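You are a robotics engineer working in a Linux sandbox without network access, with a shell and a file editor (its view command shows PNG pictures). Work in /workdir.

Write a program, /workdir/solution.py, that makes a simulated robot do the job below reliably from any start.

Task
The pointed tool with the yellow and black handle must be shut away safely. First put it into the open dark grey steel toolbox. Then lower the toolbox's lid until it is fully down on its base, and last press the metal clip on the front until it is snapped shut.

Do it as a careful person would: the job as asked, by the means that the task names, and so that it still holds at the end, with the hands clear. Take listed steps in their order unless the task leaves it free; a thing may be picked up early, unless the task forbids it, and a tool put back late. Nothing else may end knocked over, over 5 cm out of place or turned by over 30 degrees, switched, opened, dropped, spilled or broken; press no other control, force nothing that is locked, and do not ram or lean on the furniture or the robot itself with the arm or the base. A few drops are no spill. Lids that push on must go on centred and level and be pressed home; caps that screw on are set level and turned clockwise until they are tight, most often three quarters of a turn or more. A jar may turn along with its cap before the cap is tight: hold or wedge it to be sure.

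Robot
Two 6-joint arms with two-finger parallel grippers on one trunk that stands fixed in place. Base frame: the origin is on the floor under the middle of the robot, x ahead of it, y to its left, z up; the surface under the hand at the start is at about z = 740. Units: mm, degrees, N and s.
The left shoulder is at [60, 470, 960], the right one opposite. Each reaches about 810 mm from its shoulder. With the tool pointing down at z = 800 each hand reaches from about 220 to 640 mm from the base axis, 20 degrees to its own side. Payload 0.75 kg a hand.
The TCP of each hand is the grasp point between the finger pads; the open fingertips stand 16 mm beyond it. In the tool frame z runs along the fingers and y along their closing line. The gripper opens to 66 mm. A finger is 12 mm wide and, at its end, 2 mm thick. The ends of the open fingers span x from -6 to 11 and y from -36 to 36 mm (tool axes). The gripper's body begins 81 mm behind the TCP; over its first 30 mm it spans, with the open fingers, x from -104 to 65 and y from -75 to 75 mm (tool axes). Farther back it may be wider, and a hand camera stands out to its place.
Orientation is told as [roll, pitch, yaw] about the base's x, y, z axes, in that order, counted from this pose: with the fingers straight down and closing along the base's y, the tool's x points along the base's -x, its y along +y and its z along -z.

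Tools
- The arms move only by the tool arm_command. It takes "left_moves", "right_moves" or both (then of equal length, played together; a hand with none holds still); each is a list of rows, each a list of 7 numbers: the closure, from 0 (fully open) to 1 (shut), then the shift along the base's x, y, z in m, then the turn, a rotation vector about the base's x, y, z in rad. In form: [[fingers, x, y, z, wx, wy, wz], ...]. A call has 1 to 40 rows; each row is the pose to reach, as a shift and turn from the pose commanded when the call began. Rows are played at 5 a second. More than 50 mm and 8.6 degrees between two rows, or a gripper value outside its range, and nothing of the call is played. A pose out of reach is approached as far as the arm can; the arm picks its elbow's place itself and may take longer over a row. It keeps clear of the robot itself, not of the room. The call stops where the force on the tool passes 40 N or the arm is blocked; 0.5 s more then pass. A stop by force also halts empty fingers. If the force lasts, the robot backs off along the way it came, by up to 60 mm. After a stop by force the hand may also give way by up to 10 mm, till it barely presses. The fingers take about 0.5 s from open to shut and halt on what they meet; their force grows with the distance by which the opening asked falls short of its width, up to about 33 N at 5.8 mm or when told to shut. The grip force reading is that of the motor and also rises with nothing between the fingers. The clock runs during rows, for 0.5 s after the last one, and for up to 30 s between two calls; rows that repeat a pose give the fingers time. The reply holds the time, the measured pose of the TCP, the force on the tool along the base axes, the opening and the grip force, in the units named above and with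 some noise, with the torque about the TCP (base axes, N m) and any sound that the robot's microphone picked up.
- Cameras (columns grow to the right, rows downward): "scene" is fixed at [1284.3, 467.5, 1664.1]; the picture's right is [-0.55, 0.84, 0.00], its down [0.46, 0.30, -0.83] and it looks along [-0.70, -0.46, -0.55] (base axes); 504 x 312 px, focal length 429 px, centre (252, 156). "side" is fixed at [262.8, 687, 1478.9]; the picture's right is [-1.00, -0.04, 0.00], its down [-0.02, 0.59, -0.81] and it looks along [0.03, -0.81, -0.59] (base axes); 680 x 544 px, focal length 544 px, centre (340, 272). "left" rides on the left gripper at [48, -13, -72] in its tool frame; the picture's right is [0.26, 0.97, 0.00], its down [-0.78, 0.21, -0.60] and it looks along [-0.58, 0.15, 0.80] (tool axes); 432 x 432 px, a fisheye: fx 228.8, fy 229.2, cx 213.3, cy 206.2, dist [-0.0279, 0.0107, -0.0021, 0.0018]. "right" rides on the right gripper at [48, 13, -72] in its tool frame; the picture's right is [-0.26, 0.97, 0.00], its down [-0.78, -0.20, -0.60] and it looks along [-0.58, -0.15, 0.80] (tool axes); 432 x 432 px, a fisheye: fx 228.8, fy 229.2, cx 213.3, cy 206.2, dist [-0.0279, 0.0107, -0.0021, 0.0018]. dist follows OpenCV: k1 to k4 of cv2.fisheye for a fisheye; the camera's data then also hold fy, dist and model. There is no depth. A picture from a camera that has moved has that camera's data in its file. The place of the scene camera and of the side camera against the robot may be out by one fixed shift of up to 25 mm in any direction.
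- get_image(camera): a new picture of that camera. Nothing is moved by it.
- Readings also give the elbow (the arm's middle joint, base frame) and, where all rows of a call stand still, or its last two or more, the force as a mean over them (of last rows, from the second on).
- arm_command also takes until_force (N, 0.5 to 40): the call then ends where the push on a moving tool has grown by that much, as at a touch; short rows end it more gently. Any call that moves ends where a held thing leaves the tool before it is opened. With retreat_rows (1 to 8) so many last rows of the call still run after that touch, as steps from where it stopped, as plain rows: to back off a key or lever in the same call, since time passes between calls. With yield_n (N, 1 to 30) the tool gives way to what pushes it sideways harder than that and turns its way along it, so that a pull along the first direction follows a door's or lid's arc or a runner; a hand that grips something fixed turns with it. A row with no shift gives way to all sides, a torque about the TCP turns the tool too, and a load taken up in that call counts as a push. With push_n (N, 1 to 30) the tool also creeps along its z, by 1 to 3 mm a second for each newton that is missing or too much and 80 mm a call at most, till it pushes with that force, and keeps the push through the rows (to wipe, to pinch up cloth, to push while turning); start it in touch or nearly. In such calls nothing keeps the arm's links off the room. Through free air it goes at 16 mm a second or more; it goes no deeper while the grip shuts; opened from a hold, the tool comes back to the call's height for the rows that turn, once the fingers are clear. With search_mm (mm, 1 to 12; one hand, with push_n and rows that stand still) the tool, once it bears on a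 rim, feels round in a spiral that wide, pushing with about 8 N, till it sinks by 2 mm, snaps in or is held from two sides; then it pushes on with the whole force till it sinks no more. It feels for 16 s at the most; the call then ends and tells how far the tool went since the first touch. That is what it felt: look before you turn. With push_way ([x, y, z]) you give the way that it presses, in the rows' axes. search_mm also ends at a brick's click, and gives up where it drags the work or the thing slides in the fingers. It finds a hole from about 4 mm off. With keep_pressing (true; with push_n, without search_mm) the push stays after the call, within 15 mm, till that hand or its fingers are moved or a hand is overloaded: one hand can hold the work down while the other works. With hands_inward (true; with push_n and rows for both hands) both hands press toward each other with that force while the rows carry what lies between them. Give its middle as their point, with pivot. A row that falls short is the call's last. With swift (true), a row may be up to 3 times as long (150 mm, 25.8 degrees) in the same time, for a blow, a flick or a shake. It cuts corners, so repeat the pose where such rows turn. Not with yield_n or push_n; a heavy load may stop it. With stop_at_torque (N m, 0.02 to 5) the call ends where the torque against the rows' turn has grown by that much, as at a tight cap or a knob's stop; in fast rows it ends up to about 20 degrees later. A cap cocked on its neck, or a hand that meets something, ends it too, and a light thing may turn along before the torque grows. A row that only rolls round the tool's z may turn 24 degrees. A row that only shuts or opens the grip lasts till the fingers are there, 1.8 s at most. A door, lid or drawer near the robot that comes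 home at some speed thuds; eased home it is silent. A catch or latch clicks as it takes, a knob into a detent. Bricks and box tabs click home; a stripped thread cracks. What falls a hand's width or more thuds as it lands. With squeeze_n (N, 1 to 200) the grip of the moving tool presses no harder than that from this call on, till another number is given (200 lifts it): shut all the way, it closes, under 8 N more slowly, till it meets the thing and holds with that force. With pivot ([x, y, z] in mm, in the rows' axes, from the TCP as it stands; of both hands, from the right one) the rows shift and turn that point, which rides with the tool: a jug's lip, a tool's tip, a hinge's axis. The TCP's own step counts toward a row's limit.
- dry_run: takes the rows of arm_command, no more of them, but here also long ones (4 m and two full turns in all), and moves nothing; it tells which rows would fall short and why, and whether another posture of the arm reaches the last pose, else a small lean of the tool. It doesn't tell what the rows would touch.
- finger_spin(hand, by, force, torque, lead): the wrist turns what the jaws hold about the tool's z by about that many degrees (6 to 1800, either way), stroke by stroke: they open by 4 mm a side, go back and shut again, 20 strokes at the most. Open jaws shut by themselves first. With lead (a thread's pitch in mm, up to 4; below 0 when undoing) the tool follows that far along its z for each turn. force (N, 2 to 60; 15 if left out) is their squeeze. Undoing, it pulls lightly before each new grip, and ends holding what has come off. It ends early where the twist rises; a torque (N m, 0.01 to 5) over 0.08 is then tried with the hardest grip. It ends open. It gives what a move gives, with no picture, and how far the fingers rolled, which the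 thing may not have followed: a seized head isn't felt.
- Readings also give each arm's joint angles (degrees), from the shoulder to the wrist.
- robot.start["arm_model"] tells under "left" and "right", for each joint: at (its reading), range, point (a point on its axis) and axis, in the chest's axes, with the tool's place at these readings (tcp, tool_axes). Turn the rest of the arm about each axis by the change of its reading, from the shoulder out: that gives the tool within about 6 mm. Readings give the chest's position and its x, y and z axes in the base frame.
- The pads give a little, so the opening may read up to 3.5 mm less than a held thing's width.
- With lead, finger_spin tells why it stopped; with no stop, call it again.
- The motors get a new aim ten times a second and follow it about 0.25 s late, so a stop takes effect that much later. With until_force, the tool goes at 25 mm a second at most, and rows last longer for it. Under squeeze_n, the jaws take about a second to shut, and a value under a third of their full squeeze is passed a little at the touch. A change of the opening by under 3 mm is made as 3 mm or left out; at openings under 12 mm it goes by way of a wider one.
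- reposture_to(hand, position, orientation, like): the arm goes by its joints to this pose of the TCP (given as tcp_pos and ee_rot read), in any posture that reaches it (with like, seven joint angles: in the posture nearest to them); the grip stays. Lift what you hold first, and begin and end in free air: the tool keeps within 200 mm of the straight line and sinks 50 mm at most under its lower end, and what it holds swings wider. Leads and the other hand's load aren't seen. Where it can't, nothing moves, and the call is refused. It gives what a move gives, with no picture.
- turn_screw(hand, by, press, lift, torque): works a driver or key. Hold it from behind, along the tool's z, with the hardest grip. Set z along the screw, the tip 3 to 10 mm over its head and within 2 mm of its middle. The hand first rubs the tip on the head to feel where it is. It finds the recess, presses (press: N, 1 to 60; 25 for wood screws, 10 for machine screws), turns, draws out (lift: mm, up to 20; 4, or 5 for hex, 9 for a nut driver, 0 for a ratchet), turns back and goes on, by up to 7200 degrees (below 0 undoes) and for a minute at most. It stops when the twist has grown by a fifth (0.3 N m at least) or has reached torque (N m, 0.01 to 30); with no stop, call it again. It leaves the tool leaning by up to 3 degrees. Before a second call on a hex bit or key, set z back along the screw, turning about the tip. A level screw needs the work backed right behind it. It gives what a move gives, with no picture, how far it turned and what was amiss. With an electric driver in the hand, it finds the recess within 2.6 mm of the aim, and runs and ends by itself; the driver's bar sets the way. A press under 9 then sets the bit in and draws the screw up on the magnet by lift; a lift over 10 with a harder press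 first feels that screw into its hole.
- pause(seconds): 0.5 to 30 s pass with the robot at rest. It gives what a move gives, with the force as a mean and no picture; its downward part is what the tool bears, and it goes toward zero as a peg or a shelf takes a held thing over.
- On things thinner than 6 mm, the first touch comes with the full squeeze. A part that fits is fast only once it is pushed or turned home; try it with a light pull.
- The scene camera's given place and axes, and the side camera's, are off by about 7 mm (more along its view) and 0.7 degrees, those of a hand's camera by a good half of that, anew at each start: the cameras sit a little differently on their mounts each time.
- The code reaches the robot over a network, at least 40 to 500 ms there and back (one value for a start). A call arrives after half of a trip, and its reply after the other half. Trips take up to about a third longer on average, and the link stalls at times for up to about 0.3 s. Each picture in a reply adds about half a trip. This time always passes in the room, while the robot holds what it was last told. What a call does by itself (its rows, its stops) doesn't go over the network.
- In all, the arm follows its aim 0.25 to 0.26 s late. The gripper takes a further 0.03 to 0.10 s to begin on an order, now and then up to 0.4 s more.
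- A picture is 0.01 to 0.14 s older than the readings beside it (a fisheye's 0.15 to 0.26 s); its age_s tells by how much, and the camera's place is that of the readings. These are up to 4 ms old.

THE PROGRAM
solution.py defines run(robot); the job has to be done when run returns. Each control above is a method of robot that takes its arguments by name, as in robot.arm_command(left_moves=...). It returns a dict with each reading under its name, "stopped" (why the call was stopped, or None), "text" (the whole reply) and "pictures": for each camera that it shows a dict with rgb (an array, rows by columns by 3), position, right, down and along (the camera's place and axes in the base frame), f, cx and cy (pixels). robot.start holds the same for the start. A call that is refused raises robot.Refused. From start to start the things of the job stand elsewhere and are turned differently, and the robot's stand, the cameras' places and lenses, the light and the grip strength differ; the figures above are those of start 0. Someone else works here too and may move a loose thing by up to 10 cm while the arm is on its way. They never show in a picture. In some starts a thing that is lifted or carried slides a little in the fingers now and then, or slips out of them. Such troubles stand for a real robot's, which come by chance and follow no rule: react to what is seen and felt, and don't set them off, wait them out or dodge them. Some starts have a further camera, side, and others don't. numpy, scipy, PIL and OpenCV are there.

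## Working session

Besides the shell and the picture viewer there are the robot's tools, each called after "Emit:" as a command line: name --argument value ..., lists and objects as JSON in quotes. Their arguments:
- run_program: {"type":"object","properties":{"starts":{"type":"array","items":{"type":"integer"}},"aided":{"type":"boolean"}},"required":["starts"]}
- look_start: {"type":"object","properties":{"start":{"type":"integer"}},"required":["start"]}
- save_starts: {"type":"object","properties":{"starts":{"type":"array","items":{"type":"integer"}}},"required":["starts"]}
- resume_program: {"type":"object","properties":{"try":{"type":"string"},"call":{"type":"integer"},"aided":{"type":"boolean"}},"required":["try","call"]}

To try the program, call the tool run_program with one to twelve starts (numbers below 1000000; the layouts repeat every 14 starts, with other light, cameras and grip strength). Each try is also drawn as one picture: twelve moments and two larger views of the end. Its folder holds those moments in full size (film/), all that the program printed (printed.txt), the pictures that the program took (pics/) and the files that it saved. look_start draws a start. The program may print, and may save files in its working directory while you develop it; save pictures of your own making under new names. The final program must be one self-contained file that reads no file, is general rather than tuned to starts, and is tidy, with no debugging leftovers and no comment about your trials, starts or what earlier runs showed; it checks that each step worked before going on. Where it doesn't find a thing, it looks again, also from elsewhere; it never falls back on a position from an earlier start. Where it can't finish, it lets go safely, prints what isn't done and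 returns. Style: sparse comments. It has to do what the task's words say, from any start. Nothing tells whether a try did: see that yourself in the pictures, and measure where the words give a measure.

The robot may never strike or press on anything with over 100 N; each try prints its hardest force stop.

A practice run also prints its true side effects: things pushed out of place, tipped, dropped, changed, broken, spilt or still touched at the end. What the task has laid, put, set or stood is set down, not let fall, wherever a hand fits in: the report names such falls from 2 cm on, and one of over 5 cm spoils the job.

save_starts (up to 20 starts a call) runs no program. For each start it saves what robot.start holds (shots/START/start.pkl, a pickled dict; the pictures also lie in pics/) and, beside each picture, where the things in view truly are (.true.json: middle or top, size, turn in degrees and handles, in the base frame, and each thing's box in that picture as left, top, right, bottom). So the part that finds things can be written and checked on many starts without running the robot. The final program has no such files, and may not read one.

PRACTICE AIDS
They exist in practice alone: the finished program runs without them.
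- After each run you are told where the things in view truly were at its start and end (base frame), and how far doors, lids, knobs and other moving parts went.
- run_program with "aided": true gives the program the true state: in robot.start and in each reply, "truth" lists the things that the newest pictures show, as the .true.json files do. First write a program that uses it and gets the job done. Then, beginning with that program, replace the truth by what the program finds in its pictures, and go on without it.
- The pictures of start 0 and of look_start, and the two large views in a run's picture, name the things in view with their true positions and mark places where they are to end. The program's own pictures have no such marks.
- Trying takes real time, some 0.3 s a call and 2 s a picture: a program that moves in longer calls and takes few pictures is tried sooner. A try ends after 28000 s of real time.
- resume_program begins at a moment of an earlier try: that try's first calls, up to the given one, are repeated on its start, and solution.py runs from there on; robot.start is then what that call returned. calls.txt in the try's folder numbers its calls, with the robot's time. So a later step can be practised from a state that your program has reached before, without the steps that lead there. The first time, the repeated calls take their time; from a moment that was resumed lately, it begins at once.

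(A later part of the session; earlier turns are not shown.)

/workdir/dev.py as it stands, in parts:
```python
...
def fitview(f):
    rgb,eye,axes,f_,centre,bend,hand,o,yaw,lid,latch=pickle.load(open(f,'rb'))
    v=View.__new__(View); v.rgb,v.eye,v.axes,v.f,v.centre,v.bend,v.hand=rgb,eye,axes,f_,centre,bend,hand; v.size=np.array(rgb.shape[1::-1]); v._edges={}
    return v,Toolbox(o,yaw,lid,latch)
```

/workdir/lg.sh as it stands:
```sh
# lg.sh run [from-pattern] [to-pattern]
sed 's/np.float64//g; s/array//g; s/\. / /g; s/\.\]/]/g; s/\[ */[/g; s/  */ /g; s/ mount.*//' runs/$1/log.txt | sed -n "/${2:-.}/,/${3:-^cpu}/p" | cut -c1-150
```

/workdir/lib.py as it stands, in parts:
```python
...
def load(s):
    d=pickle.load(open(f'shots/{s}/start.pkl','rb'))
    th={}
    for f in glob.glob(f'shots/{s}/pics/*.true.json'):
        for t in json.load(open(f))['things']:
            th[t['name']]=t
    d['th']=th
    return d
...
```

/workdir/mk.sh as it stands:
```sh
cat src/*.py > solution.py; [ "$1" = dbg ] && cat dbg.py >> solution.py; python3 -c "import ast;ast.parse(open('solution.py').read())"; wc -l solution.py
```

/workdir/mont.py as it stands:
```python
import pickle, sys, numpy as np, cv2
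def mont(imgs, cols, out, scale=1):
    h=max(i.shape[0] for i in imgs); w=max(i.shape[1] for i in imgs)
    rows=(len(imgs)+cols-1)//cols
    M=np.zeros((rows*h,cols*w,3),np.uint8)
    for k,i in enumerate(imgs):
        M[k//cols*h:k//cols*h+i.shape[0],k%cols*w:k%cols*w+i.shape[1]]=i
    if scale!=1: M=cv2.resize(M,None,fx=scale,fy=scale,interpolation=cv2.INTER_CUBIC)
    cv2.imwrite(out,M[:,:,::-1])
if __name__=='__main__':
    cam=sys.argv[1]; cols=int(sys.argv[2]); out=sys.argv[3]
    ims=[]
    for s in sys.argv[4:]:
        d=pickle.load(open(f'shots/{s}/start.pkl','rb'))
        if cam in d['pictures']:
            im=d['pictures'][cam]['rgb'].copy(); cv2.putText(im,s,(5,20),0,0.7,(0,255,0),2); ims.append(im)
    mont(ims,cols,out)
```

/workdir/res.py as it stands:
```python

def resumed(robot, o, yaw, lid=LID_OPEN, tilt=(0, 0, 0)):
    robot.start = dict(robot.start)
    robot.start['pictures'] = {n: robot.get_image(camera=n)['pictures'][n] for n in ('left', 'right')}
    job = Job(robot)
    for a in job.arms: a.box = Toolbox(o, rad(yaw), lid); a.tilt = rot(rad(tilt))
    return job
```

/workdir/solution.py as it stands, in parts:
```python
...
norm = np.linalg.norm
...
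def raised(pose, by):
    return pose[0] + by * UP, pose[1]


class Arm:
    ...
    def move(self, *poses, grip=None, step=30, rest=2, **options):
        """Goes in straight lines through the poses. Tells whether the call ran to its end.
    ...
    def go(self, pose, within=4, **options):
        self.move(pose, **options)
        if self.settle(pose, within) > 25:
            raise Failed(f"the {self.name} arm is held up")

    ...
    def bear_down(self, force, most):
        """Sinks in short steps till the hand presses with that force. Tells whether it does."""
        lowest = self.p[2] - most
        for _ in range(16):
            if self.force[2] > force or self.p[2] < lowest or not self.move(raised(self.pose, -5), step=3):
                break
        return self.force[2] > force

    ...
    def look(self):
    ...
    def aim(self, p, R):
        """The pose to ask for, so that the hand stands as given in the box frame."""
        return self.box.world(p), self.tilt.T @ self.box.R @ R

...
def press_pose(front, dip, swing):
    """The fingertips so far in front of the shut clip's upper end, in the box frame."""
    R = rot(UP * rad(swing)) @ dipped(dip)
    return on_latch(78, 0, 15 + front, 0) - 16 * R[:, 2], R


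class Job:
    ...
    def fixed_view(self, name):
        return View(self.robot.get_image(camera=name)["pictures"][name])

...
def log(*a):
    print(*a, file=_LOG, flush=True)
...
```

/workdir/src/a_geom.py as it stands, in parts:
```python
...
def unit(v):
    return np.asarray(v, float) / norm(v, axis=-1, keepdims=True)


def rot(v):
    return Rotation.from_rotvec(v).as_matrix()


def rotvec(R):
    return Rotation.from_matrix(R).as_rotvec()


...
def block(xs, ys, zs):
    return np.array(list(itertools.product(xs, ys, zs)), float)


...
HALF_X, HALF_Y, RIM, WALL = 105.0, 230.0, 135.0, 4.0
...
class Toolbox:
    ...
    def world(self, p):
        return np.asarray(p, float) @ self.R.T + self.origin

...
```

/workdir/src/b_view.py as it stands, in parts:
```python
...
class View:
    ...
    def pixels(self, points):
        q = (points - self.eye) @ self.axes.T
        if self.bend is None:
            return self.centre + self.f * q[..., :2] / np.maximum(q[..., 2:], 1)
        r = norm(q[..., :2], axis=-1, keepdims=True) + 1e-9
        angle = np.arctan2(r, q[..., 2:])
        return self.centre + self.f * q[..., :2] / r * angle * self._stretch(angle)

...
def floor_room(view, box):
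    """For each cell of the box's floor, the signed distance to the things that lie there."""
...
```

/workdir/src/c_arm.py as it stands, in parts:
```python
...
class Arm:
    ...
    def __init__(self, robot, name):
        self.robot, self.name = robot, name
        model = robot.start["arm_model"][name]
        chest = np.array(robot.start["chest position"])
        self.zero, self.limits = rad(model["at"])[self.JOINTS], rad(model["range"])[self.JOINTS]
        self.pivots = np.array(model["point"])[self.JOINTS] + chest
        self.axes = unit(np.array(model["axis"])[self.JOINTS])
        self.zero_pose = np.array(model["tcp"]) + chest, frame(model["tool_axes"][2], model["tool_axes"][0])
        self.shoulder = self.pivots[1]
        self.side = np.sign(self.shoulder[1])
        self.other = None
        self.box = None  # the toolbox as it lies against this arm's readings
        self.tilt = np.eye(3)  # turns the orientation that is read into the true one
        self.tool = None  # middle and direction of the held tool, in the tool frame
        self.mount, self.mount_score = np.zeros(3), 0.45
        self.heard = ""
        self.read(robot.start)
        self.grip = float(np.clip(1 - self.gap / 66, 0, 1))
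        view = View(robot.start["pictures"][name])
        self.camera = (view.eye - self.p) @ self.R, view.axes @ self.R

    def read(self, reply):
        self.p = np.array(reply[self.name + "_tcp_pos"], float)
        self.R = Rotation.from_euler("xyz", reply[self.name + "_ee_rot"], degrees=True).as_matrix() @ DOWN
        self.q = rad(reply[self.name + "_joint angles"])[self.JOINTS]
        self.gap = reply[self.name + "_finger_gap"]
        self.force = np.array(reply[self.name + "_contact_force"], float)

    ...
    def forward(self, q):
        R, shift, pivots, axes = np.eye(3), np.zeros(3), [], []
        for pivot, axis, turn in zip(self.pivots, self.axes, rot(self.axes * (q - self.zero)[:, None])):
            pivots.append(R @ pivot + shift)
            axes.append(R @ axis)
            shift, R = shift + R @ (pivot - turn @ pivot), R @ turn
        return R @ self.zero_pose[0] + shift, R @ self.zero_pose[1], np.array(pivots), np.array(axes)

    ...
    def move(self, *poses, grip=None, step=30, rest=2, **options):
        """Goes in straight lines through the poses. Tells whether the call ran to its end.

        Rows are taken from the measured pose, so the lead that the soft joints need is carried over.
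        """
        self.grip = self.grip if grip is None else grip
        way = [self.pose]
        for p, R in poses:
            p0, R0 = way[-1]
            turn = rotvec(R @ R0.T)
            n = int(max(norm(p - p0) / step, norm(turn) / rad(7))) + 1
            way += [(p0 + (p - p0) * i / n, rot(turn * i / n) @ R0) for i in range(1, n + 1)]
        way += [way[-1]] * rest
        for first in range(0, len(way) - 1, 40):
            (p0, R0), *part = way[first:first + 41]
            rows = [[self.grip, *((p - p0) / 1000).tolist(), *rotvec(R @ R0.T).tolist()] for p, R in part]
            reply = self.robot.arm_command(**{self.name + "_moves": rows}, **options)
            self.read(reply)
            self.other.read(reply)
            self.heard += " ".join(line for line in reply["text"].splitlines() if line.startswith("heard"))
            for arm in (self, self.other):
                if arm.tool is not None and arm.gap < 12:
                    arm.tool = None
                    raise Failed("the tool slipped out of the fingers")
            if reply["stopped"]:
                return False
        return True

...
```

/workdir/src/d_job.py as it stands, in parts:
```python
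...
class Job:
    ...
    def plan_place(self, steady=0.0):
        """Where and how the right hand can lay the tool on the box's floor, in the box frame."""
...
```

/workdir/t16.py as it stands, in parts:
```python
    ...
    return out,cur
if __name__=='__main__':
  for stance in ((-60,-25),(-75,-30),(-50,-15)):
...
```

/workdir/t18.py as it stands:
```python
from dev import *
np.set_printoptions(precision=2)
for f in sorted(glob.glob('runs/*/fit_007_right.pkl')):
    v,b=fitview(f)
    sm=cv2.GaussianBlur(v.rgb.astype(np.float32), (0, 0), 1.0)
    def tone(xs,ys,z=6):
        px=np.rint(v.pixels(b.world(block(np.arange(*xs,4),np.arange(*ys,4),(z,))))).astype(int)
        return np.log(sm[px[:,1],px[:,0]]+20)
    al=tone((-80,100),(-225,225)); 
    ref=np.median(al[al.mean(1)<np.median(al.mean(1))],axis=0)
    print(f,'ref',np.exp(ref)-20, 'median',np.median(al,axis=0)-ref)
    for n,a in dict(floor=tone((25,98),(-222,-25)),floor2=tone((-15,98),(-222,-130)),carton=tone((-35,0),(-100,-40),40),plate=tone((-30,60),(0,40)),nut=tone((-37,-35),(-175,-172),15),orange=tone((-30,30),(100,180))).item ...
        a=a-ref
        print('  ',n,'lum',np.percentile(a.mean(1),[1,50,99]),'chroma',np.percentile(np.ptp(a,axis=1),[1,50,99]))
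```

```bash
cd /workdir && sh lg.sh 012_start3 "== hold_lid" | grep -v "STAY\|SEARCH\|follow" | grep -v " r t" | head -60; for s in 2 3 18 7; do echo $s; grep "STOP\|FAILED\|HEARD" runs/012_start$s/log.txt | cut -c1-110; done
```

```text
== hold_lid None
 92 l t242 p[249 -33 926] err[-0 -1 14] gap66 F[-10 10 -1] oF[0 3 20] st425 q[80 21 102 -63 34 85]
 93 l t244 p[251 -32 913] err[1 2 0] gap66 F[-7 8 3] oF[-0 2 21] st427 q[80 22 102 -64 34 86]
 BOX 95 left [442 -105 741] yaw -37.4 tilt [0.7 5.1 5.6] [(0, 0.51)]
 LATCH 14.0
 96 l t251 p[259 -49 889] err[-3 -0 -1] gap10 F[-10 8 4] oF[-1 0 19] st434 q[79 27 100 -71 30 91]
 97 l t252 p[262 -51 891] err[1 -0 0] gap10 F[-11 8 2] oF[0 -1 19] st436 q[78 27 99 -70 30 91]
 98 l t255 p[292 -75 889] err[0 -1 -1] gap10 F[-12 8 4] oF[-1 -1 18] st464 q[75 32 91 -64 28 82]
 99 l t256 p[295 -76 889] err[1 1 -0] gap10 F[-13 8 2] oF[-2 -1 19] st467 q[75 32 90 -64 28 81]
 100 l t258 p[296 -78 888] err[-1 -1 -1] gap10 F[-17 11 4] oF[-1 -2 18] st468 q[75 33 90 -63 28 81]
 101 l t259 p[297 -80 887] err[-1 -1 -2] gap10 F[-17 10 3] oF[-3 -10 14] st470 q[75 33 89 -63 28 80]
 102 l t260 p[298 -80 887] err[-2 -0 -0] gap11 F[-25 13 5] oF[-3 -9 14] st471 q[75 33 89 -62 28 79]
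 103 l t261 p[298 -82 886] err[-2 -1 -0] gap11 F[-32 18 7] oF[-2 -8 15] st473 q[74 34 88 -61 28 79]
 STOP 104 stopped in row 3 (left hand): the force on the tool passed its limit at 40 N (the readings are from after the stop); the commanded
 104 l t263 p[298 -84 886] err[-3 -3 -0] gap12 F[0 -1 2] oF[-3 -5 -1] st476 q[75 34 88 -60 28 78]
 105 l t265 p[243 -32 907] err[3 2 -7] gap9 F[10 -9 -7] oF[-2 -4 -1] st418 q[80 22 104 -68 32 90]
 106 l t267 p[243 -32 907] err[0 0 0] gap66 F[11 -8 -6] oF[-1 -2 -1] st418 q[80 22 104 -68 32 90]
 BOX 107 left [446 -110 743] yaw -37.4 tilt [0.1 3.6 5.8] [(0, 0.54)]
!!!! FAILED ('the clip has not snapped shut',)
 108 l t270 p[203 -1 956] err[3 -3 4] gap66 F[10 -10 -4] oF[-1 -4 -1] st396 q[86 12 110 -62 38 86]
 BOX 112 right [469 -116 737] yaw -37.4 tilt [2.7 -0.1 -1.3] [(0, 0.49)]
== hold_lid None
 118 l t295 p[235 -43 923] err[-3 -1 8] gap66 F[-9 11 0] oF[0 1 23] st455 q[85 26 94 -60 47 94]
 BOX 120 left [449 -113 743] yaw -37.4 tilt [0.6 4.4 4.3] [(0, 0.55)]
 LATCH 6.0
 121 l t304 p[267 -59 892] err[-1 2 0] gap10 F[-12 10 2] oF[-0 -2 20] st473 q[81 33 88 -62 45 94]
 122 l t306 p[295 -85 892] err[-1 -2 -0] gap10 F[-12 5 5] oF[-1 -2 19] st504 q[79 38 78 -58 46 88]
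 123 l t307 p[296 -86 892] err[-2 -0 -0] gap9 F[-26 16 5] oF[1 -0 22] st506 q[79 39 78 -58 46 88]
 STOP 124 stopped in row 3 (left hand): the force on the tool passed its limit at 40 N (the readings are from after the stop); the commanded
 124 l t309 p[296 -90 891] err[-4 -2 -0] gap12 F[-2 1 1] oF[-2 -7 -4] st510 q[79 39 76 -57 46 86]
 125 l t311 p[244 -50 907] err[4 -0 -8] gap9 F[13 -11 -5] oF[-1 -5 -2] st465 q[84 30 91 -61 48 95]
 126 l t313 p[244 -50 907] err[0 0 0] gap66 F[9 -9 -6] oF[-0 -4 -2] st464 q[84 30 91 -61 48 95]
 BOX 127 left [454 -121 747] yaw -37.4 tilt [-0.9 2.5 4.4] [(0, 0.58)]
!!!! FAILED ('the clip has not snapped shut',)
 128 l t316 p[195 -30 957] err[1 -3 5] gap66 F[11 -11 -4] oF[-1 -2 -1] st453 q[90 21 94 -57 55 94]
 BOX 132 right [473 -119 737] yaw -37.4 tilt [2.8 -0.3 -2 ] [(0, 0.49)]
== hold_lid None
 137 l t339 p[250 -47 933] err[-2 -0 13] gap66 F[-3 1 3] oF[-1 2 23] st444 q[79 22 97 -54 34 76]
 138 l t340 p[252 -48 919] err[-0 0 -2] gap66 F[-8 8 0] oF[-0 2 22] st443 q[79 24 97 -56 34 77]
 BOX 140 left [447 -116 743] yaw -37.4 tilt [0 4.4 4.2] [(0, 0.56)]
 LATCH 6.0
 141 l t348 p[266 -60 892] err[-1 1 -1] gap10 F[-11 7 4] oF[-1 -0 19] st451 q[78 29 95 -64 32 85]
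 142 l t351 p[296 -85 891] err[0 -1 -1] gap10 F[-13 8 3] oF[-1 -2 19] st481 q[75 34 86 -59 31 78]
 143 l t352 p[298 -87 890] err[-1 0 -0] gap10 F[-14 10 2] oF[-1 -2 19] st482 q[75 35 86 -59 31 77]
 144 l t353 p[298 -88 890] err[-2 -1 -0] gap10 F[-17 7 6] oF[-1 -1 18] st484 q[75 35 85 -58 31 77]
 145 l t355 p[298 -90 887] err[-2 -2 -3] gap10 F[-22 12 4] oF[-1 -3 18] st486 q[75 35 85 -58 31 76]
 146 l t356 p[299 -92 887] err[-2 -1 0] gap11 F[-30 15 4] oF[-1 -1 18] st487 q[75 36 84 -57 31 76]
 STOP 147 stopped in row 3 (left hand): the force on the tool passed its limit at 40 N (the readings are from after the stop); the commanded
 HEARD 147 heard: click
 147 l t357 p[303 -99 887] err[-2 -3 -0] gap10 F[8 -5 0] oF[-1 -4 -2] st495 q[75 37 82 -56 31 74]
 148 l t360 p[243 -43 909] err[-1 -1 -6] gap10 F[11 -7 -6] oF[-1 -4 -1] st434 q[81 24 100 -63 34 85]
 149 l t362 p[242 -43 909] err[0 0 0] gap66 F[8 -8 -6] oF[-1 -2 -0] st434 q[81 24 100 -63 34 85]
 BOX 150 left [456 -131 747] yaw -37.4 tilt [-1.9 1.7 3.2] [(0, 0.56)]
 LATCH 2.0
== snap_clip None
 151 l t365 p[202 -13 961] err[3 -3 6] gap66 F[12 -10 -4] oF[-2 -2 -2] st414 q[86 14 105 -58 40 82]
 153 l t371 p[310 399 1068] err[0 -1 8] gap66 F[-3 -3 -8] oF[0 3 -7] st402 q[16 -19 108 0 90 17]
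cpu 89.814044605
2
   STOP 51 stopped in row 6 (right hand): the force on the tool passed its limit at 40 N (the readings are fro
   STOP 106 stopped in row 2 (left hand): the force on the tool passed its limit at 40 N (the readings are fro
!!!! FAILED ('the clip has not snapped shut',)
   STOP 125 stopped in row 3 (left hand): the force on the tool passed its limit at 40 N (the readings are fro
!!!! FAILED ('the clip has not snapped shut',)
   STOP 144 stopped in row 2 (left hand): the force on the tool passed its limit at 40 N (the readings are fro
!!!! FAILED ('the clip has not snapped shut',)
   STOP 166 stopped in row 2 (left hand): the force on the tool passed its limit at 40 N (the readings are fro
!!!! FAILED ('the clip has not snapped shut',)
3
   STOP 83 stopped in row 22 (left hand): the held thing left the tool; the commanded pose is now the measured
   STOP 104 stopped in row 3 (left hand): the force on the tool passed its limit at 40 N (the readings are fro
!!!! FAILED ('the clip has not snapped shut',)
   STOP 124 stopped in row 3 (left hand): the force on the tool passed its limit at 40 N (the readings are fro
!!!! FAILED ('the clip has not snapped shut',)
   STOP 147 stopped in row 3 (left hand): the force on the tool passed its limit at 40 N (the readings are fro
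   HEARD 147 heard: click
18
   STOP 100 stopped in row 2 (left hand): the force on the tool passed its limit at 40 N (the readings are fro
!!!! FAILED ('the clip has not snapped shut',)
   STOP 128 stopped in row 2 (left hand): the force on the tool passed its limit at 40 N (the readings are fro
!!!! FAILED ('the clip has not snapped shut',)
   STOP 154 stopped in row 2 (left hand): the force on the tool passed its limit at 40 N (the readings are fro
!!!! FAILED ('the clip has not snapped shut',)
   STOP 179 stopped in row 3 (left hand): the force on the tool passed its limit at 40 N (the readings are fro
!!!! FAILED ('the clip has not snapped shut',)
7
!!!! FAILED ('the tool has moved under the hand',)
   STOP 119 stopped in row 2 (left hand): the force on the tool passed its limit at 40 N (the readings are fro
!!!! FAILED ('the clip has not snapped shut',)
   STOP 141 stopped in row 3 (left hand): the force on the tool passed its limit at 40 N (the readings are fro
!!!! FAILED ('the clip has not snapped shut',)
   STOP 162 stopped in row 3 (left hand): the force on the tool passed its limit at 40 N (the readings are fro
!!!! FAILED ('the clip has not snapped shut',)
   STOP 185 stopped in row 2 (left hand): the force on the tool passed its limit at 40 N (the readings are fro
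!!!! FAILED ('the clip has not snapped shut',)
```

```bash
cd /workdir && cat > t20.py <<'E'
from dev import *
import matplotlib; matplotlib.use('Agg'); import matplotlib.pyplot as plt
def series(run,name):
    st,R=pickle.load(open(f'runs/{run}/rec.pkl','rb'))
    st['pictures']=load(0)['pictures']
    class Rb: start=st
    a=Arm(Rb,name); cp,cR=a.p.copy(),a.R.copy(); out=[]
    for n,k,kw,r in R:
        if k!='arm_command': continue
        a.read(r)
        rows=kw.get(name+'_moves')
        if r['stopped'] or 'push_n' in kw and rows: cp,cR=a.p.copy(),a.R.copy(); bad=True
        elif rows:
            cp=cp+1000*np.array(rows[-1][1:4]); cR=rot(rows[-1][4:])@cR; bad=False
        else: continue
        p,Rm,piv,ax=a.forward(a.q)
        J=np.vstack([np.cross(ax,p-piv).T,ax.T])
        lead=np.linalg.solve(J,np.r_[cp-a.p,rotvec(cR@a.R.T)])
        tau=-J.T@np.r_[a.force/1000,r[name+'_ft_torque']]
        out.append((n,np.degrees(lead),tau,bad,cp-a.p))
        if 'push_n' in kw: break
    return out
if __name__=='__main__':
    fig,ax=plt.subplots(4,6,figsize=(18,11))
    for i,(run,name) in enumerate([('012_start3','left'),('012_start3','right'),('012_start7','left'),('012_start18','right')]):
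        o=[x for x in series(run,name) if not x[3]]
        L=np.array([x[1] for x in o]); T=np.array([x[2] for x in o])
        for j in range(6):
            ax[i,j].scatter(L[:,j],T[:,j],c=[x[0] for x in o],s=12); ax[i,j].set_title(f'{run[4:]} {name} j{j} k={np.polyfit(L[:,j],T[:,j],1)[0]:.2f}'); ax[i,j].grid()
    plt.tight_layout(); plt.savefig('v/a.png',dpi=70)
E
python3 t20.py
```

```text
Traceback (most recent call last):
  File "/workdir/t20.py", line 2, in <module>
    import matplotlib; matplotlib.use('Agg'); import matplotlib.pyplot as plt
    ^^^^^^^^^^^^^^^^^
ModuleNotFoundError: No module named 'matplotlib'
```

```bash
cd /workdir && cat > plot.py <<'E'
import numpy as np, cv2
def scatter(x,y,title,c=None,w=260,h=220):
    im=np.full((h,w,3),255,np.uint8); x=np.asarray(x); y=np.asarray(y)
    x0,x1=min(x.min(),0),max(x.max(),0); y0,y1=min(y.min(),0),max(y.max(),0)
    f=lambda a,b:(int(15+(a-x0)/(x1-x0+1e-9)*(w-30)),int(h-15-(b-y0)/(y1-y0+1e-9)*(h-50)))
    cv2.line(im,f(x0,0),f(x1,0),(200,200,200)); cv2.line(im,f(0,y0),f(0,y1),(200,200,200))
    for i,(a,b) in enumerate(zip(x,y)):
        t=i/len(x) if c is None else c[i]; cv2.circle(im,f(a,b),2,(int(255*t),0,int(255*(1-t))),-1)
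    cv2.putText(im,title,(3,12),0,.42,(0,0,0)); cv2.putText(im,f'x {x0:.1f}..{x1:.1f} y {y0:.1f}..{y1:.1f}',(3,26),0,.42,(0,0,0))
    cv2.rectangle(im,(0,0),(w-1,h-1),(0,0,0)); return im
E
python3 - <<'E'
s=open('t20.py').read().replace("import matplotlib; matplotlib.use('Agg'); import matplotlib.pyplot as plt","from plot import scatter")
s=s[:s.index("if __name__")]+'''if __name__=='__main__':
    ims=[]
    for i,(run,name) in enumerate([('012_start3','left'),('012_start3','right'),('012_start7','left'),('012_start18','right')]):
        o=[x for x in series(run,name) if not x[3]]
        L=np.array([x[1] for x in o]); T=np.array([x[2] for x in o])
        for j in range(6): ims.append(scatter(L[:,j],T[:,j],f'{run[4:]} {name} j{j} k={np.polyfit(L[:,j],T[:,j],1)[0]:.2f}'))
    mont(ims,6,'v/a.png')
'''
open('t20.py','w').write(s)
E
python3 t20.py
```

```text
(no output)
```

View /workdir/v/a.png

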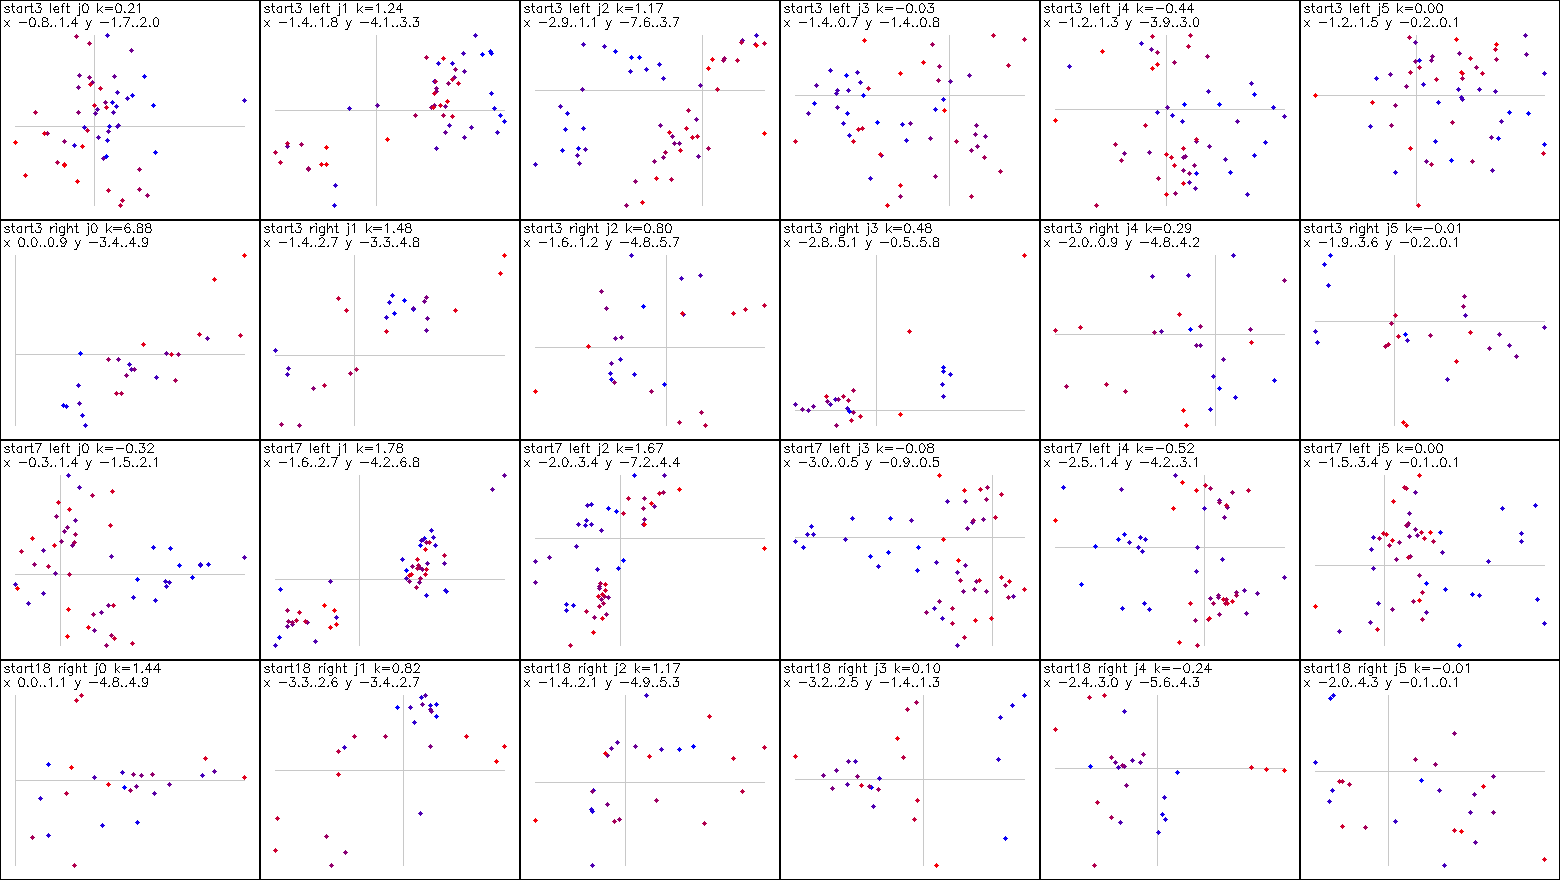

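```bash
cd /workdir && cat > x.py <<'E'
def _run(robot):
    job = resumed(robot, [442,-127,740], -39.9, 0, [0.3,-0.2,2.3]); arm = job.left; R = job.right
    R.grip = 1.0
    d = arm.box.R[:,0]
    R.bear_down(27, 10)
    for i in range(4):
        R.move((R.p - 8*d, R.R), step=4); log('   fine', R.p)
    press = lambda f: arm.aim(*press_pose(f, 45, -15))
    arm.go(raised(press(42), 4), within=3, grip=0.85, step=12)
    arm.move(raised(press(12), 4), step=6)
    arm.look()
    for i in range(12):
        stroke = 7 if norm(arm.force) > 28 else 3
        ok = arm.move((arm.p + stroke*d, arm.R), step=stroke+1); log('   fine', arm.p, R.p)
        if not ok or 'click' in arm.heard: break
    arm.look(); job.fixed_view('side')
E
sh mk.sh dbg; cat res.py x.py >> solution.py
```

```text
1354 solution.py
```

Emit:
resume_program --try "012_start2" --call 103

```text
start 2: the program ran to its end; ended at 290 s after 16 calls; force stops 2, the hardest at 40 N; side effects: punch-down tool was let fall 3 cm into its place; picture: runs/013_start2/film.png
truly, at the start (base frame, mm): punch-down tool middle [405.0, 162.0, 752.0], turned 178.0 degrees; steel toolbox middle [451.0, -114.0, 807.0], turned -130.0 degrees; steel toolbox lid middle [573.0, -215.0, 970.0], turned to 105.0 degrees (shut 0.0, open 105.0); toolbox latch middle [291.0, -66.0, 809.0], turned to 70.0 degrees (shut 0.0, open 70.0); wire nut middle [313.0, -225.0, 755.0], turned -123.0 degrees; wire nut middle [334.0, -199.0, 755.0], turned -128.0 degrees; pull grip box middle [390.0, -162.0, 764.0], turned -132.0 degrees; screwdriver middle [358.0, -111.0, 756.0], turned -131.0 degrees; outlet box middle [517.0, -35.0, 778.0], turned -130.0 degrees; wall plate middle [475.0, -108.0, 747.0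], turned -127.0 degrees
truly, at the end (base frame, mm): steel toolbox middle [450.0, -113.0, 807.0], turned -130.0 degrees; steel toolbox lid middle [450.0, -113.0, 904.0], turned to -0.0 degrees (shut 0.0, open 105.0); toolbox latch middle [320.0, -89.0, 846.0], turned to -0.0 degrees (shut 0.0, open 70.0); keystone jack middle [566.0, -470.0, 755.0], turned -98.0 degrees; keystone jack middle [567.0, -501.0, 755.0], turned -107.0 degrees; keystone jack middle [618.0, -472.0, 755.0], turned -108.0 degrees; keystone jack middle [616.0, -504.0, 755.0], turned -97.0 degrees; keystone jack middle [571.0, -537.0, 755.0], turned -114.0 degrees; jacks bin middle [615.0, -510.0, 762.0], turned -90.0 degrees; insert press power switch middle [734.0, -28.0, 795.0], turned to -24.0 degrees (shut -24.0, open 24.0); keystone jack middle [620.0, -541.0, 755.0], turned -65.0 degrees
truly, parts that move: steel toolbox lid turns from 0 (shut) to 105 (open) degrees: 105 at the start, -0 to 105 on the way, -0 at the end; toolbox latch turns from 0 (shut) to 70 (open) degrees: 70 at the start, -0 to 70 on the way, -0 at the end; insert press handle slides from 0 (shut) to 62 (open) mm: -0 at the start, -0 to -0 on the way, -0 at the end; insert press power switch turns from -24 (shut) to 24 (open) degrees: -24 at the start, -24 to -24 on the way, -24 at the end
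```

```bash
cd /workdir && sh lg.sh 013_start2; python3 - <<'E'
import glob,cv2,numpy as np
from mont import mont
fs=sorted(glob.glob('runs/013_start2/pics/*.png'))[-3:]
print(fs)
ims=[(255*(cv2.imread(f)[:,:,::-1]/255.)**.6).astype(np.uint8) for f in fs]
mont(ims,3,'v/a.png',0.9)
E
```

```text
 3 r t272 p[399 -222 953] err[0 0 5] gap0 F[0 4 33] oF[-7 7 2] st451 q[36 12 95 0 69 -0]
 4 r t273 p[399 -222 953] err[8 -0 0] gap0 F[7 6 31] oF[-7 6 2] st450 q[36 12 96 -0 69 0]
 fine [398.8 -222.3 952.8]
 5 r t275 p[398 -222 953] err[8 -0 0] gap0 F[11 9 30] oF[-6 5 2] st448 q[37 12 96 -1 68 1]
 fine [398.5 -222.1 953 ]
 6 r t277 p[398 -222 953] err[8 0 0] gap0 F[16 7 28] oF[-5 4 3] st448 q[37 11 96 -2 68 2]
 fine [398.3 -221.8 953.1]
 7 r t279 p[394 -218 953] err[2 0 0] gap0 F[17 9 27] oF[-5 4 2] st447 q[38 11 96 -2 68 4]
 fine [393.9 -217.6 953.3]
 8 l t281 p[266 -63 897] err[-0 -1 3] gap10 F[-3 -0 4] oF[17 8 27] st440 q[72 26 98 -42 16 53]
 9 l t282 p[267 -63 894] err[1 -0 1] gap10 F[-0 -2 5] oF[17 7 26] st440 q[72 26 98 -43 16 53]
 10 l t284 p[287 -80 889] err[-3 -0 -4] gap10 F[-15 10 2] oF[16 6 26] st462 q[70 30 92 -33 16 41]
 12 l t286 p[289 -81 888] err[-1 0 -1] gap10 F[-18 10 3] oF[16 6 24] st464 q[70 30 91 -31 16 40]
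 fine [288.9 -81.2 888.1] [393.2 -217 953.4]
 13 l t287 p[290 -82 888] err[-2 0 0] gap10 F[-28 15 5] oF[15 6 25] st466 q[70 31 91 -30 17 39]
 fine [289.8 -81.8 888.4] [392.5 -216.5 953.1]
 STOP 14 stopped in row 2 (left hand): the force on the tool passed its limit at 40 N (the readings are from after the stop); the commanded
 HEARD 14 heard: click
 14 l t288 p[292 -84 888] err[-3 -1 -1] gap10 F[6 -3 1] oF[-2 -3 -1] st471 q[70 31 89 -28 18 37]
 fine [292.2 -84.5 887.7] [391.5 -215 953.3]
cpu 0.13331957500000002
['runs/013_start2/pics/144_left.png', 'runs/013_start2/pics/149_left.png', 'runs/013_start2/pics/150_side.png']
```

View /workdir/v/a.png

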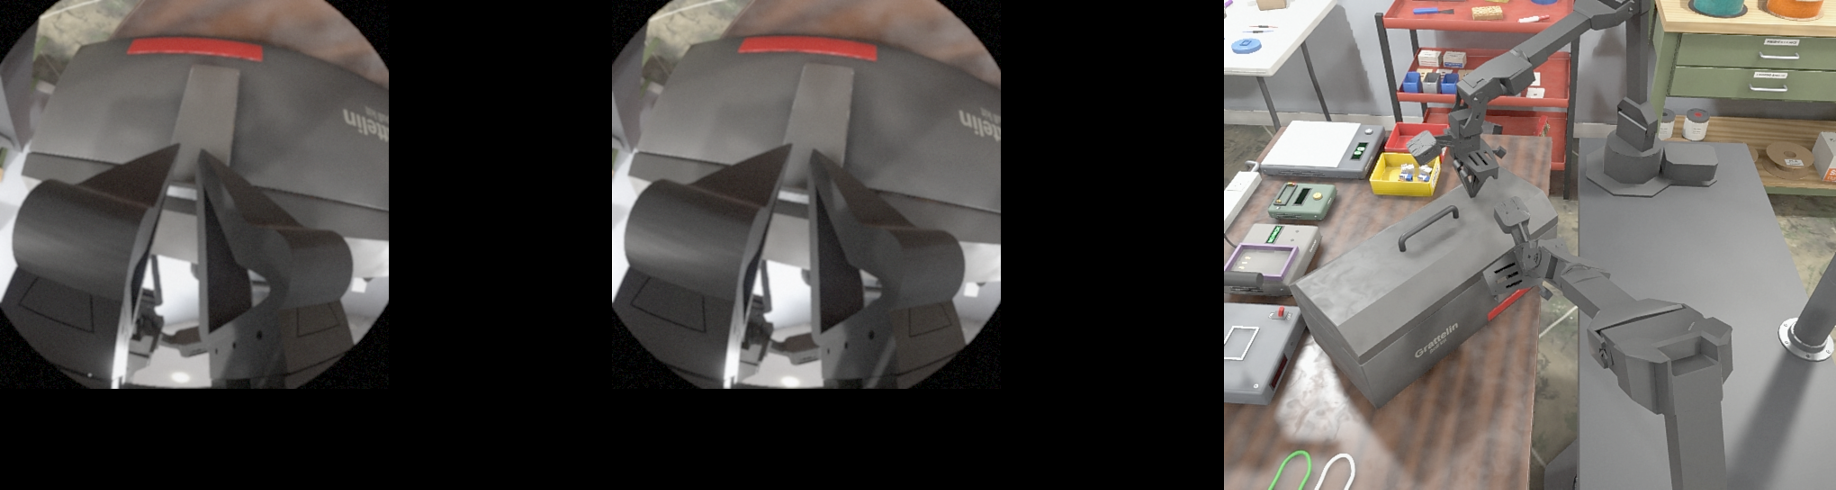

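```bash
cd /workdir && sh lg.sh 012_start2 "== pick" "== lower_lid" | grep -v "STAY\|SEARCH\|follow"; sh lg.sh 012_start18 "== hold_lid" "FAILED" | grep -v "STAY\|SEARCH\|follow" | head -16
```

```text
== pick None
 25 l t62 p[396 84 1000] err[9 -1 15] gap21 F[3 2 0] oF[-1 -3 1] st333 q[37 17 124 142 59 -66]
 26 l t63 p[390 87 991] err[2 -2 6] gap21 F[4 -2 6] oF[-1 -2 1] st330 q[36 18 125 138 61 -66]
 TOOL [413 74 990] [-99 12 -1] 0.4 [-18.4 -0.3 19.9]
 HELD left [-18.4 -0 19.9] [90 0 -43]
 29 r t74 p[411 -55 990] err[0 -2 -1] gap66 F[-3 -13 3] oF[-1 -1 3] st396 q[33 25 110 119 62 128]
 TOOL [416 90 996] [-100 6 -3] 4.9 [-11.3 -9.9 145.6]
 31 r t78 p[427 33 994] err[-0 -0 -3] gap66 F[-1 -18 3] oF[-1 -1 4] st467 q[41 36 90 120 56 133]
 TOOL [417 92 996] [-100 -3 -5] 5.9 [-13.6 -3.2 59.4]
 33 r t80 p[432 86 998] err[-0 1 1] gap66 F[-2 -22 3] oF[-1 -1 3] st521 q[43 44 73 113 54 142]
 TOOL [417 93 997] [-100 -0 -5] 5.7 [-15.4 -0.1 7.1]
 35 r t83 p[432 87 996] err[0 0 0] gap21 F[0 -12 2] oF[-2 -0 2] st521 q[43 45 72 113 54 143]
 36 l t85 p[389 89 987] err[0 0 0] gap66 F[-0 0 4] oF[-0 -10 2] st328 q[36 18 126 138 61 -67]
 37 l t88 p[355 190 981] err[3 -2 -5] gap66 F[13 4 -8] oF[1 -10 1] st249 q[21 9 142 126 72 -67]
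 TOOL [418 93 996] [-100 1 -5] 6.2 [-14.6 -1.3 5.7]
 HELD right [-14.6 -0 5.7] [-100 -0 3]
== hand_over None
 PLACE [35 -140 26.2] z [27.5 3.3 -96.1] x [0.9 -99.9 -3.1]
 40 r t102 p[372 -231 926] err[-0 -1 -4] gap21 F[1 19 -1] oF[5 2 -7] st418 q[46 11 104 -19 66 2]
 BOX 42 right [455 -114 743] yaw -39.9 tilt [0.2 -0.4 -1.6] [(105, 0.38)]
 TOOL [383 -221 917] [65 72 -26] 0.9 [-15.1 0.1 8.5]
 HELD right [-15.1 0 8.5] [-97 0 25]
 PLACE [-55 -120 29.8] z [-39.4 25 -88.4] x [-10.2 -96.8 -22.9]
 44 r t114 p[349 -206 935] err[-1 1 8] gap21 F[4 11 2] oF[3 1 -5] st395 q[29 8 110 32 62 -34]
 BOX 46 right [454 -115 740] yaw -39.9 tilt [0.1 -0.4 -1.9] [(105, 0.49)]
 47 r t121 p[349 -207 933] err[-1 3 7] gap21 F[1 4 6] oF[4 1 -5] st393 q[29 7 110 32 61 -36]
 48 r t123 p[348 -210 926] err[0 -1 1] gap21 F[0 2 6] oF[3 1 -5] st390 q[28 8 111 32 61 -37]
 49 r t125 p[335 -174 840] err[2 -1 -0] gap21 F[2 3 6] oF[4 0 -4] st375 q[34 19 115 39 46 -42]
 50 r t127 p[336 -171 799] err[1 2 4] gap21 F[2 0 15] oF[4 1 -4] st373 q[34 25 115 44 41 -49]
 STOP 51 stopped in row 6 (right hand): the force on the tool passed its limit at 40 N (the readings are from after the stop); the commande
 51 r t129 p[339 -165 799] err[-1 8 29] gap21 F[-1 1 2] oF[0 -0 -2] st373 q[34 25 115 47 40 -52]
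 52 r t131 p[338 -163 802] err[0 0 0] gap35 F[-3 -2 5] oF[-0 -0 -2] st373 q[35 25 115 47 40 -51]
 53 r t133 p[333 -169 821] err[0 -7 -15] gap36 F[-3 -2 -9] oF[-0 -1 -2] st374 q[35 22 115 42 44 -45]
 54 r t135 p[352 -205 926] err[0 5 1] gap36 F[-2 2 -10] oF[-1 -0 -2] st396 q[29 9 110 32 61 -36]
== put_down None
 55 r t140 p[388 -215 1044] err[3 1 14] gap66 F[-2 -17 -9] oF[0 -0 -2] st497 q[38 10 81 0 88 -13]
 56 r t141 p[386 -213 1035] err[1 1 5] gap66 F[2 2 8] oF[1 -1 -1] st496 q[38 10 81 0 88 -12]
 BOX 58 right [455 -114 741] yaw -39.9 tilt [0.7 -0.4 -1.2] [(105, 0.47)]
 TOOL [345 -153 762] [76 64 -1] 1.1 [-14.6 69.5 271.7]
== tool_is_in True
== stow_tool None
 59 l t153 p[313 400 1060] err[2 2 0] gap66 F[12 6 7] oF[-0 -3 3] st401 q[15 -18 108 1 90 14]
 60 r t157 p[387 -384 1141] err[-1 0 2] gap66 F[0 1 7] oF[9 4 4] st462 q[-3 -10 92 32 91 -47]
 BOX 62 right [453 -114 736] yaw -39.9 tilt [0.9 -0.4 -1.3] [(105, 0.41)]
 63 r t165 p[454 -410 1116] err[-1 1 -3] gap66 F[-13 -8 -10] oF[7 2 2] st494 q[-7 3 82 32 91 -52]
 64 r t166 p[455 -411 1118] err[0 1 -1] gap66 F[-12 -6 -8] oF[6 3 2] st496 q[-7 3 82 32 91 -52]
 BOX 65 right [451 -117 739] yaw -39.9 tilt [1.1 -0.1 -1.5] [(105, 0.4)]
 66 r t169 p[455 -414 1120] err[1 1 -2] gap66 F[-10 -4 -9] oF[4 3 -2] st497 q[-7 3 81 32 92 -53]
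 67 r t172 p[462 -382 1063] err[0 -2 7] gap66 F[4 0 8] oF[3 3 -1] st462 q[-2 3 92 32 79 -55]
 68 r t173 p[463 -380 1058] err[-0 0 1] gap66 F[2 -0 7] oF[3 3 -1] st460 q[-2 3 92 32 78 -55]
 69 r t178 p[352 -284 1049] err[-1 3 1] gap66 F[2 1 4] oF[3 1 -1] st389 q[48 -12 112 -31 70 1]
 70 r t182 p[292 -238 986] err[-0 -1 -4] gap66 F[1 -3 0] oF[3 2 -1] st372 q[74 6 115 -52 88 37]
 71 r t185 p[271 -223 936] err[2 -2 -2] gap66 F[7 -9 -2] oF[2 2 0] st373 q[80 22 115 -56 95 52]
 BOX 72 right [451 -110 746] yaw -39.9 tilt [0.1 0.4 -1.5] [(5, 0.38), (8, 0.42), (11, 0.39), (14, 0.38)]
 73 r t190 p[261 -208 929] err[3 -2 -3] gap66 F[12 -13 -1] oF[3 2 -0] st390 q[83 29 111 -59 102 56]
 74 r t192 p[260 -206 922] err[0 0 0] gap65 F[8 -13 8] oF[2 3 0] st391 q[83 31 111 -59 102 57]
 75 r t196 p[224 -172 908] err[0 2 -8] gap66 F[11 -10 6] oF[3 1 -0] st421 q[89 36 103 -55 105 57]
 76 r t199 p[200 -155 939] err[0 -2 -14] gap66 F[3 -2 -9] oF[2 2 -0] st440 q[92 35 98 -54 112 52]
 77 r t203 p[384 -200 1036] err[-4 8 -0] gap66 F[4 22 6] oF[1 2 -0] st511 q[39 14 76 1 92 -8]
 BOX 79 right [452 -126 745] yaw -39.9 tilt [-2.8 -1 -1.7] [(0, 0.36), (105, 0.2)]
== lower_lid None
== hold_lid None
 90 l t254 p[265 -116 909] err[-1 6 -6] gap66 F[-6 17 3] oF[2 1 19] st503 q[76 34 79 -36 31 50]
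 BOX 92 left [449 -108 741] yaw -6.6 tilt [0.5 1.3 -1.9] [(0, 0.58)]
 LATCH 10.0
 93 l t262 p[271 -146 890] err[1 -0 -0] gap10 F[-5 19 3] oF[0 -0 16] st525 q[77 42 71 -40 32 55]
 94 l t264 p[305 -151 891] err[-3 -1 0] gap10 F[-8 20 2] oF[-1 -1 16] st538 q[74 44 66 -35 31 48]
 95 l t266 p[305 -152 891] err[-3 -1 0] gap10 F[-11 22 2] oF[-1 -2 16] st539 q[74 44 66 -34 31 47]
 96 l t268 p[305 -153 891] err[-3 -1 -0] gap10 F[-14 24 3] oF[-1 -1 16] st540 q[74 45 65 -34 31 46]
 97 l t269 p[305 -154 890] err[-3 -2 -0] gap10 F[-15 26 3] oF[-1 -1 16] st541 q[74 45 65 -33 31 46]
 98 l t270 p[305 -156 890] err[-3 -1 -0] gap10 F[-18 29 4] oF[-2 -2 15] st542 q[73 45 64 -33 32 45]
 99 l t272 p[305 -157 890] err[-4 -1 -0] gap10 F[-21 31 5] oF[-2 -2 14] st544 q[73 46 64 -32 32 44]
 STOP 100 stopped in row 2 (left hand): the force on the tool passed its limit at 40 N (the readings are from after the stop); the commanded
 100 l t273 p[304 -159 890] err[-5 -2 -0] gap10 F[3 -6 0] oF[-8 -6 -3] st545 q[74 46 63 -32 32 44]
 101 l t276 p[252 -126 902] err[1 1 -13] gap10 F[8 -19 -6] oF[-7 -5 -3] st506 q[79 36 78 -43 32 58]
 102 l t278 p[252 -125 903] err[0 0 0] gap66 F[6 -17 -5] oF[-5 -4 -2] st506 q[79 36 78 -43 32 59]
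 BOX 103 left [448 -107 740] yaw -6.6 tilt [0.9 1.9 -0.9] [(0, 0.6)]
```

```bash
cd /workdir && sed -i "s#runs/0\[01\]\[089\]_start\*#XX#" t18.py; cat > t21.py <<'E'
from dev import *
def mkjob(run):
    st,R=pickle.load(open(f'runs/{run}/rec.pkl','rb')); st['pictures']=load(0)['pictures']
    for n in ('left','right'): pass
    class Rb: start=st; Refused=Exception
    job=Job(Rb); return job,R
if __name__=='__main__':
  ims=[]
  for run in ('012_start2','012_start3','012_start18','012_start7'):
    job,R=mkjob(run)
    v,b=fitview(f'runs/{run}/fit_007_right.pkl'); job.room=floor_room(v,b); arm=job.right; arm.box=b
    xs, ys = np.arange(-HALF_X, HALF_X, 1.), np.arange(-HALF_Y, HALF_Y, 1.)
    px=v.pixels(b.world(block(xs + .5, ys + .5, (WALL + 2,)))).astype(np.float32).reshape(len(xs),len(ys),2)
    im=cv2.remap(v.rgb,px,None,cv2.INTER_LINEAR); im=(255*(im/255.)**.6).astype(np.uint8)
    r=cv2.resize(np.clip(128+job.room*5,0,255).astype(np.uint8),None,fx=5,fy=5,interpolation=0)
    ims+= [im[::-1,::-1],np.dstack([r]*3)[::-1,::-1]]
    for tool in (([-15,0,8.5],[-97,0,25]),([-15,0,6],[-100,0,0]),([-20,0,3],[-97,0,-25]),([-20,0,7],[100,0,0]),([-35,0,7],[-100,0,0]),([0,0,7],[-100,0,0])):
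        arm.tool=(np.array(tool[0],float),unit(tool[1])); t=time.time()
        E0=arm.easiest
        def E(o): r=E0(o); E.c=r[0]; return r
        arm.easiest=E; p,Rm=job.plan_place(); arm.easiest=E0
        print(run,tool,'->',p,(100*Rm[:,2]).round(),(100*Rm[:,0]).round(),'cost',round(E.c,1),f'{time.time()-t:.1f}s')
  mont(ims,2,'v/a.png')
E
python3 t21.py
```

```text
012_start2 ([-15, 0, 8.5], [-97, 0, 25]) -> [ -55.  -120.    29.8] [-39.  25. -88.] [-10. -97. -23.] cost 29.9 1.8s
012_start2 ([-15, 0, 6], [-100, 0, 0]) -> [  30.  -140.    25.9] [ 28.   0. -96.] [   0. -100.    0.] cost 5.1 1.8s
012_start2 ([-20, 0, 3], [-97, 0, -25]) -> [  25.  -150.    26.8] [ 27. -25. -93.] [ -7. -97.  24.] cost 3.3 1.9s
012_start2 ([-20, 0, 7], [100, 0, 0]) -> [  45.  -120.    27.8] [ 39.  11. -91.] [ 26. -97.   0.] cost 6.1 2.0s
012_start2 ([-35, 0, 7], [-100, 0, 0]) -> [  15.  -150.    25.9] [ 27.  -7. -96.] [-26. -97.  -0.] cost 12.3 2.0s
012_start2 ([0, 0, 7], [-100, 0, 0]) -> [  30.  -140.    25.9] [ 28.   0. -96.] [   0. -100.    0.] cost 1.1 2.1s
012_start3 ([-15, 0, 8.5], [-97, 0, 25]) -> [  45. -130.   28.] [ 32.  17. -93.] [-18. -95. -24.] cost 27.8 2.2s
012_start3 ([-15, 0, 6], [-100, 0, 0]) -> [  30.  -140.    25.9] [ 28.   0. -96.] [   0. -100.    0.] cost 5.0 2.2s
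012_start3 ([-20, 0, 3], [-97, 0, -25]) -> [  25.  -150.    26.8] [ 27. -25. -93.] [ -7. -97.  24.] cost 2.8 2.1s
012_start3 ([-20, 0, 7], [100, 0, 0]) -> [  40.  -120.    27.8] [ 39.  11. -91.] [ 26. -97.   0.] cost 4.8 2.1s
012_start3 ([-35, 0, 7], [-100, 0, 0]) -> [  45.  -150.    27.8] [ 39. -11. -91.] [-26. -97.  -0.] cost 9.8 2.2s
012_start3 ([0, 0, 7], [-100, 0, 0]) -> [  30.  -140.    25.9] [ 28.   0. -96.] [   0. -100.    0.] cost 1.0 2.0s
012_start18 ([-15, 0, 8.5], [-97, 0, 25]) -> [  45. -130.   28.] [ 32.  17. -93.] [-18. -95. -24.] cost 18.8 2.1s
012_start18 ([-15, 0, 6], [-100, 0, 0]) -> [  30.  -140.    25.9] [ 28.   0. -96.] [   0. -100.    0.] cost 5.3 2.1s
012_start18 ([-20, 0, 3], [-97, 0, -25]) -> [  25.  -150.    26.8] [ 27. -25. -93.] [ -7. -97.  24.] cost 3.3 2.3s
012_start18 ([-20, 0, 7], [100, 0, 0]) -> [  30.  -130.    23.9] [ 14.   0. -99.] [   0. -100.    0.] cost 8.2 2.1s
012_start18 ([-35, 0, 7], [-100, 0, 0]) -> [  30.  -140.    25.9] [ 27.  -7. -96.] [-26. -97.  -0.] cost 9.3 2.4s
012_start18 ([0, 0, 7], [-100, 0, 0]) -> [  30.  -140.    25.9] [ 28.   0. -96.] [   0. -100.    0.] cost 1.3 2.1s
012_start7 ([-15, 0, 8.5], [-97, 0, 25]) -> [  55.  -130.    29.8] [ 45.  14. -88.] [-15. -96. -23.] cost 11.2 2.0s
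012_start7 ([-15, 0, 6], [-100, 0, 0]) -> [  30.  -140.    25.9] [ 28.   0. -96.] [   0. -100.    0.] cost 2.0 2.1s
012_start7 ([-20, 0, 3], [-97, 0, -25]) -> [  40.  -150.    28.7] [ 39. -25. -88.] [-10. -97.  23.] cost 5.8 2.3s
012_start7 ([-20, 0, 7], [100, 0, 0]) -> [  35.  -120.    25.9] [ 28.   0. -96.] [   0. -100.    0.] cost 4.2 2.2s
012_start7 ([-35, 0, 7], [-100, 0, 0]) -> [  45.  -140.    27.8] [ 39. -11. -91.] [-26. -97.  -0.] cost 7.9 2.2s
012_start7 ([0, 0, 7], [-100, 0, 0]) -> [  30.  -130.    25.9] [ 28.   0. -96.] [   0. -100.    0.] cost 1.0 2.1s
```

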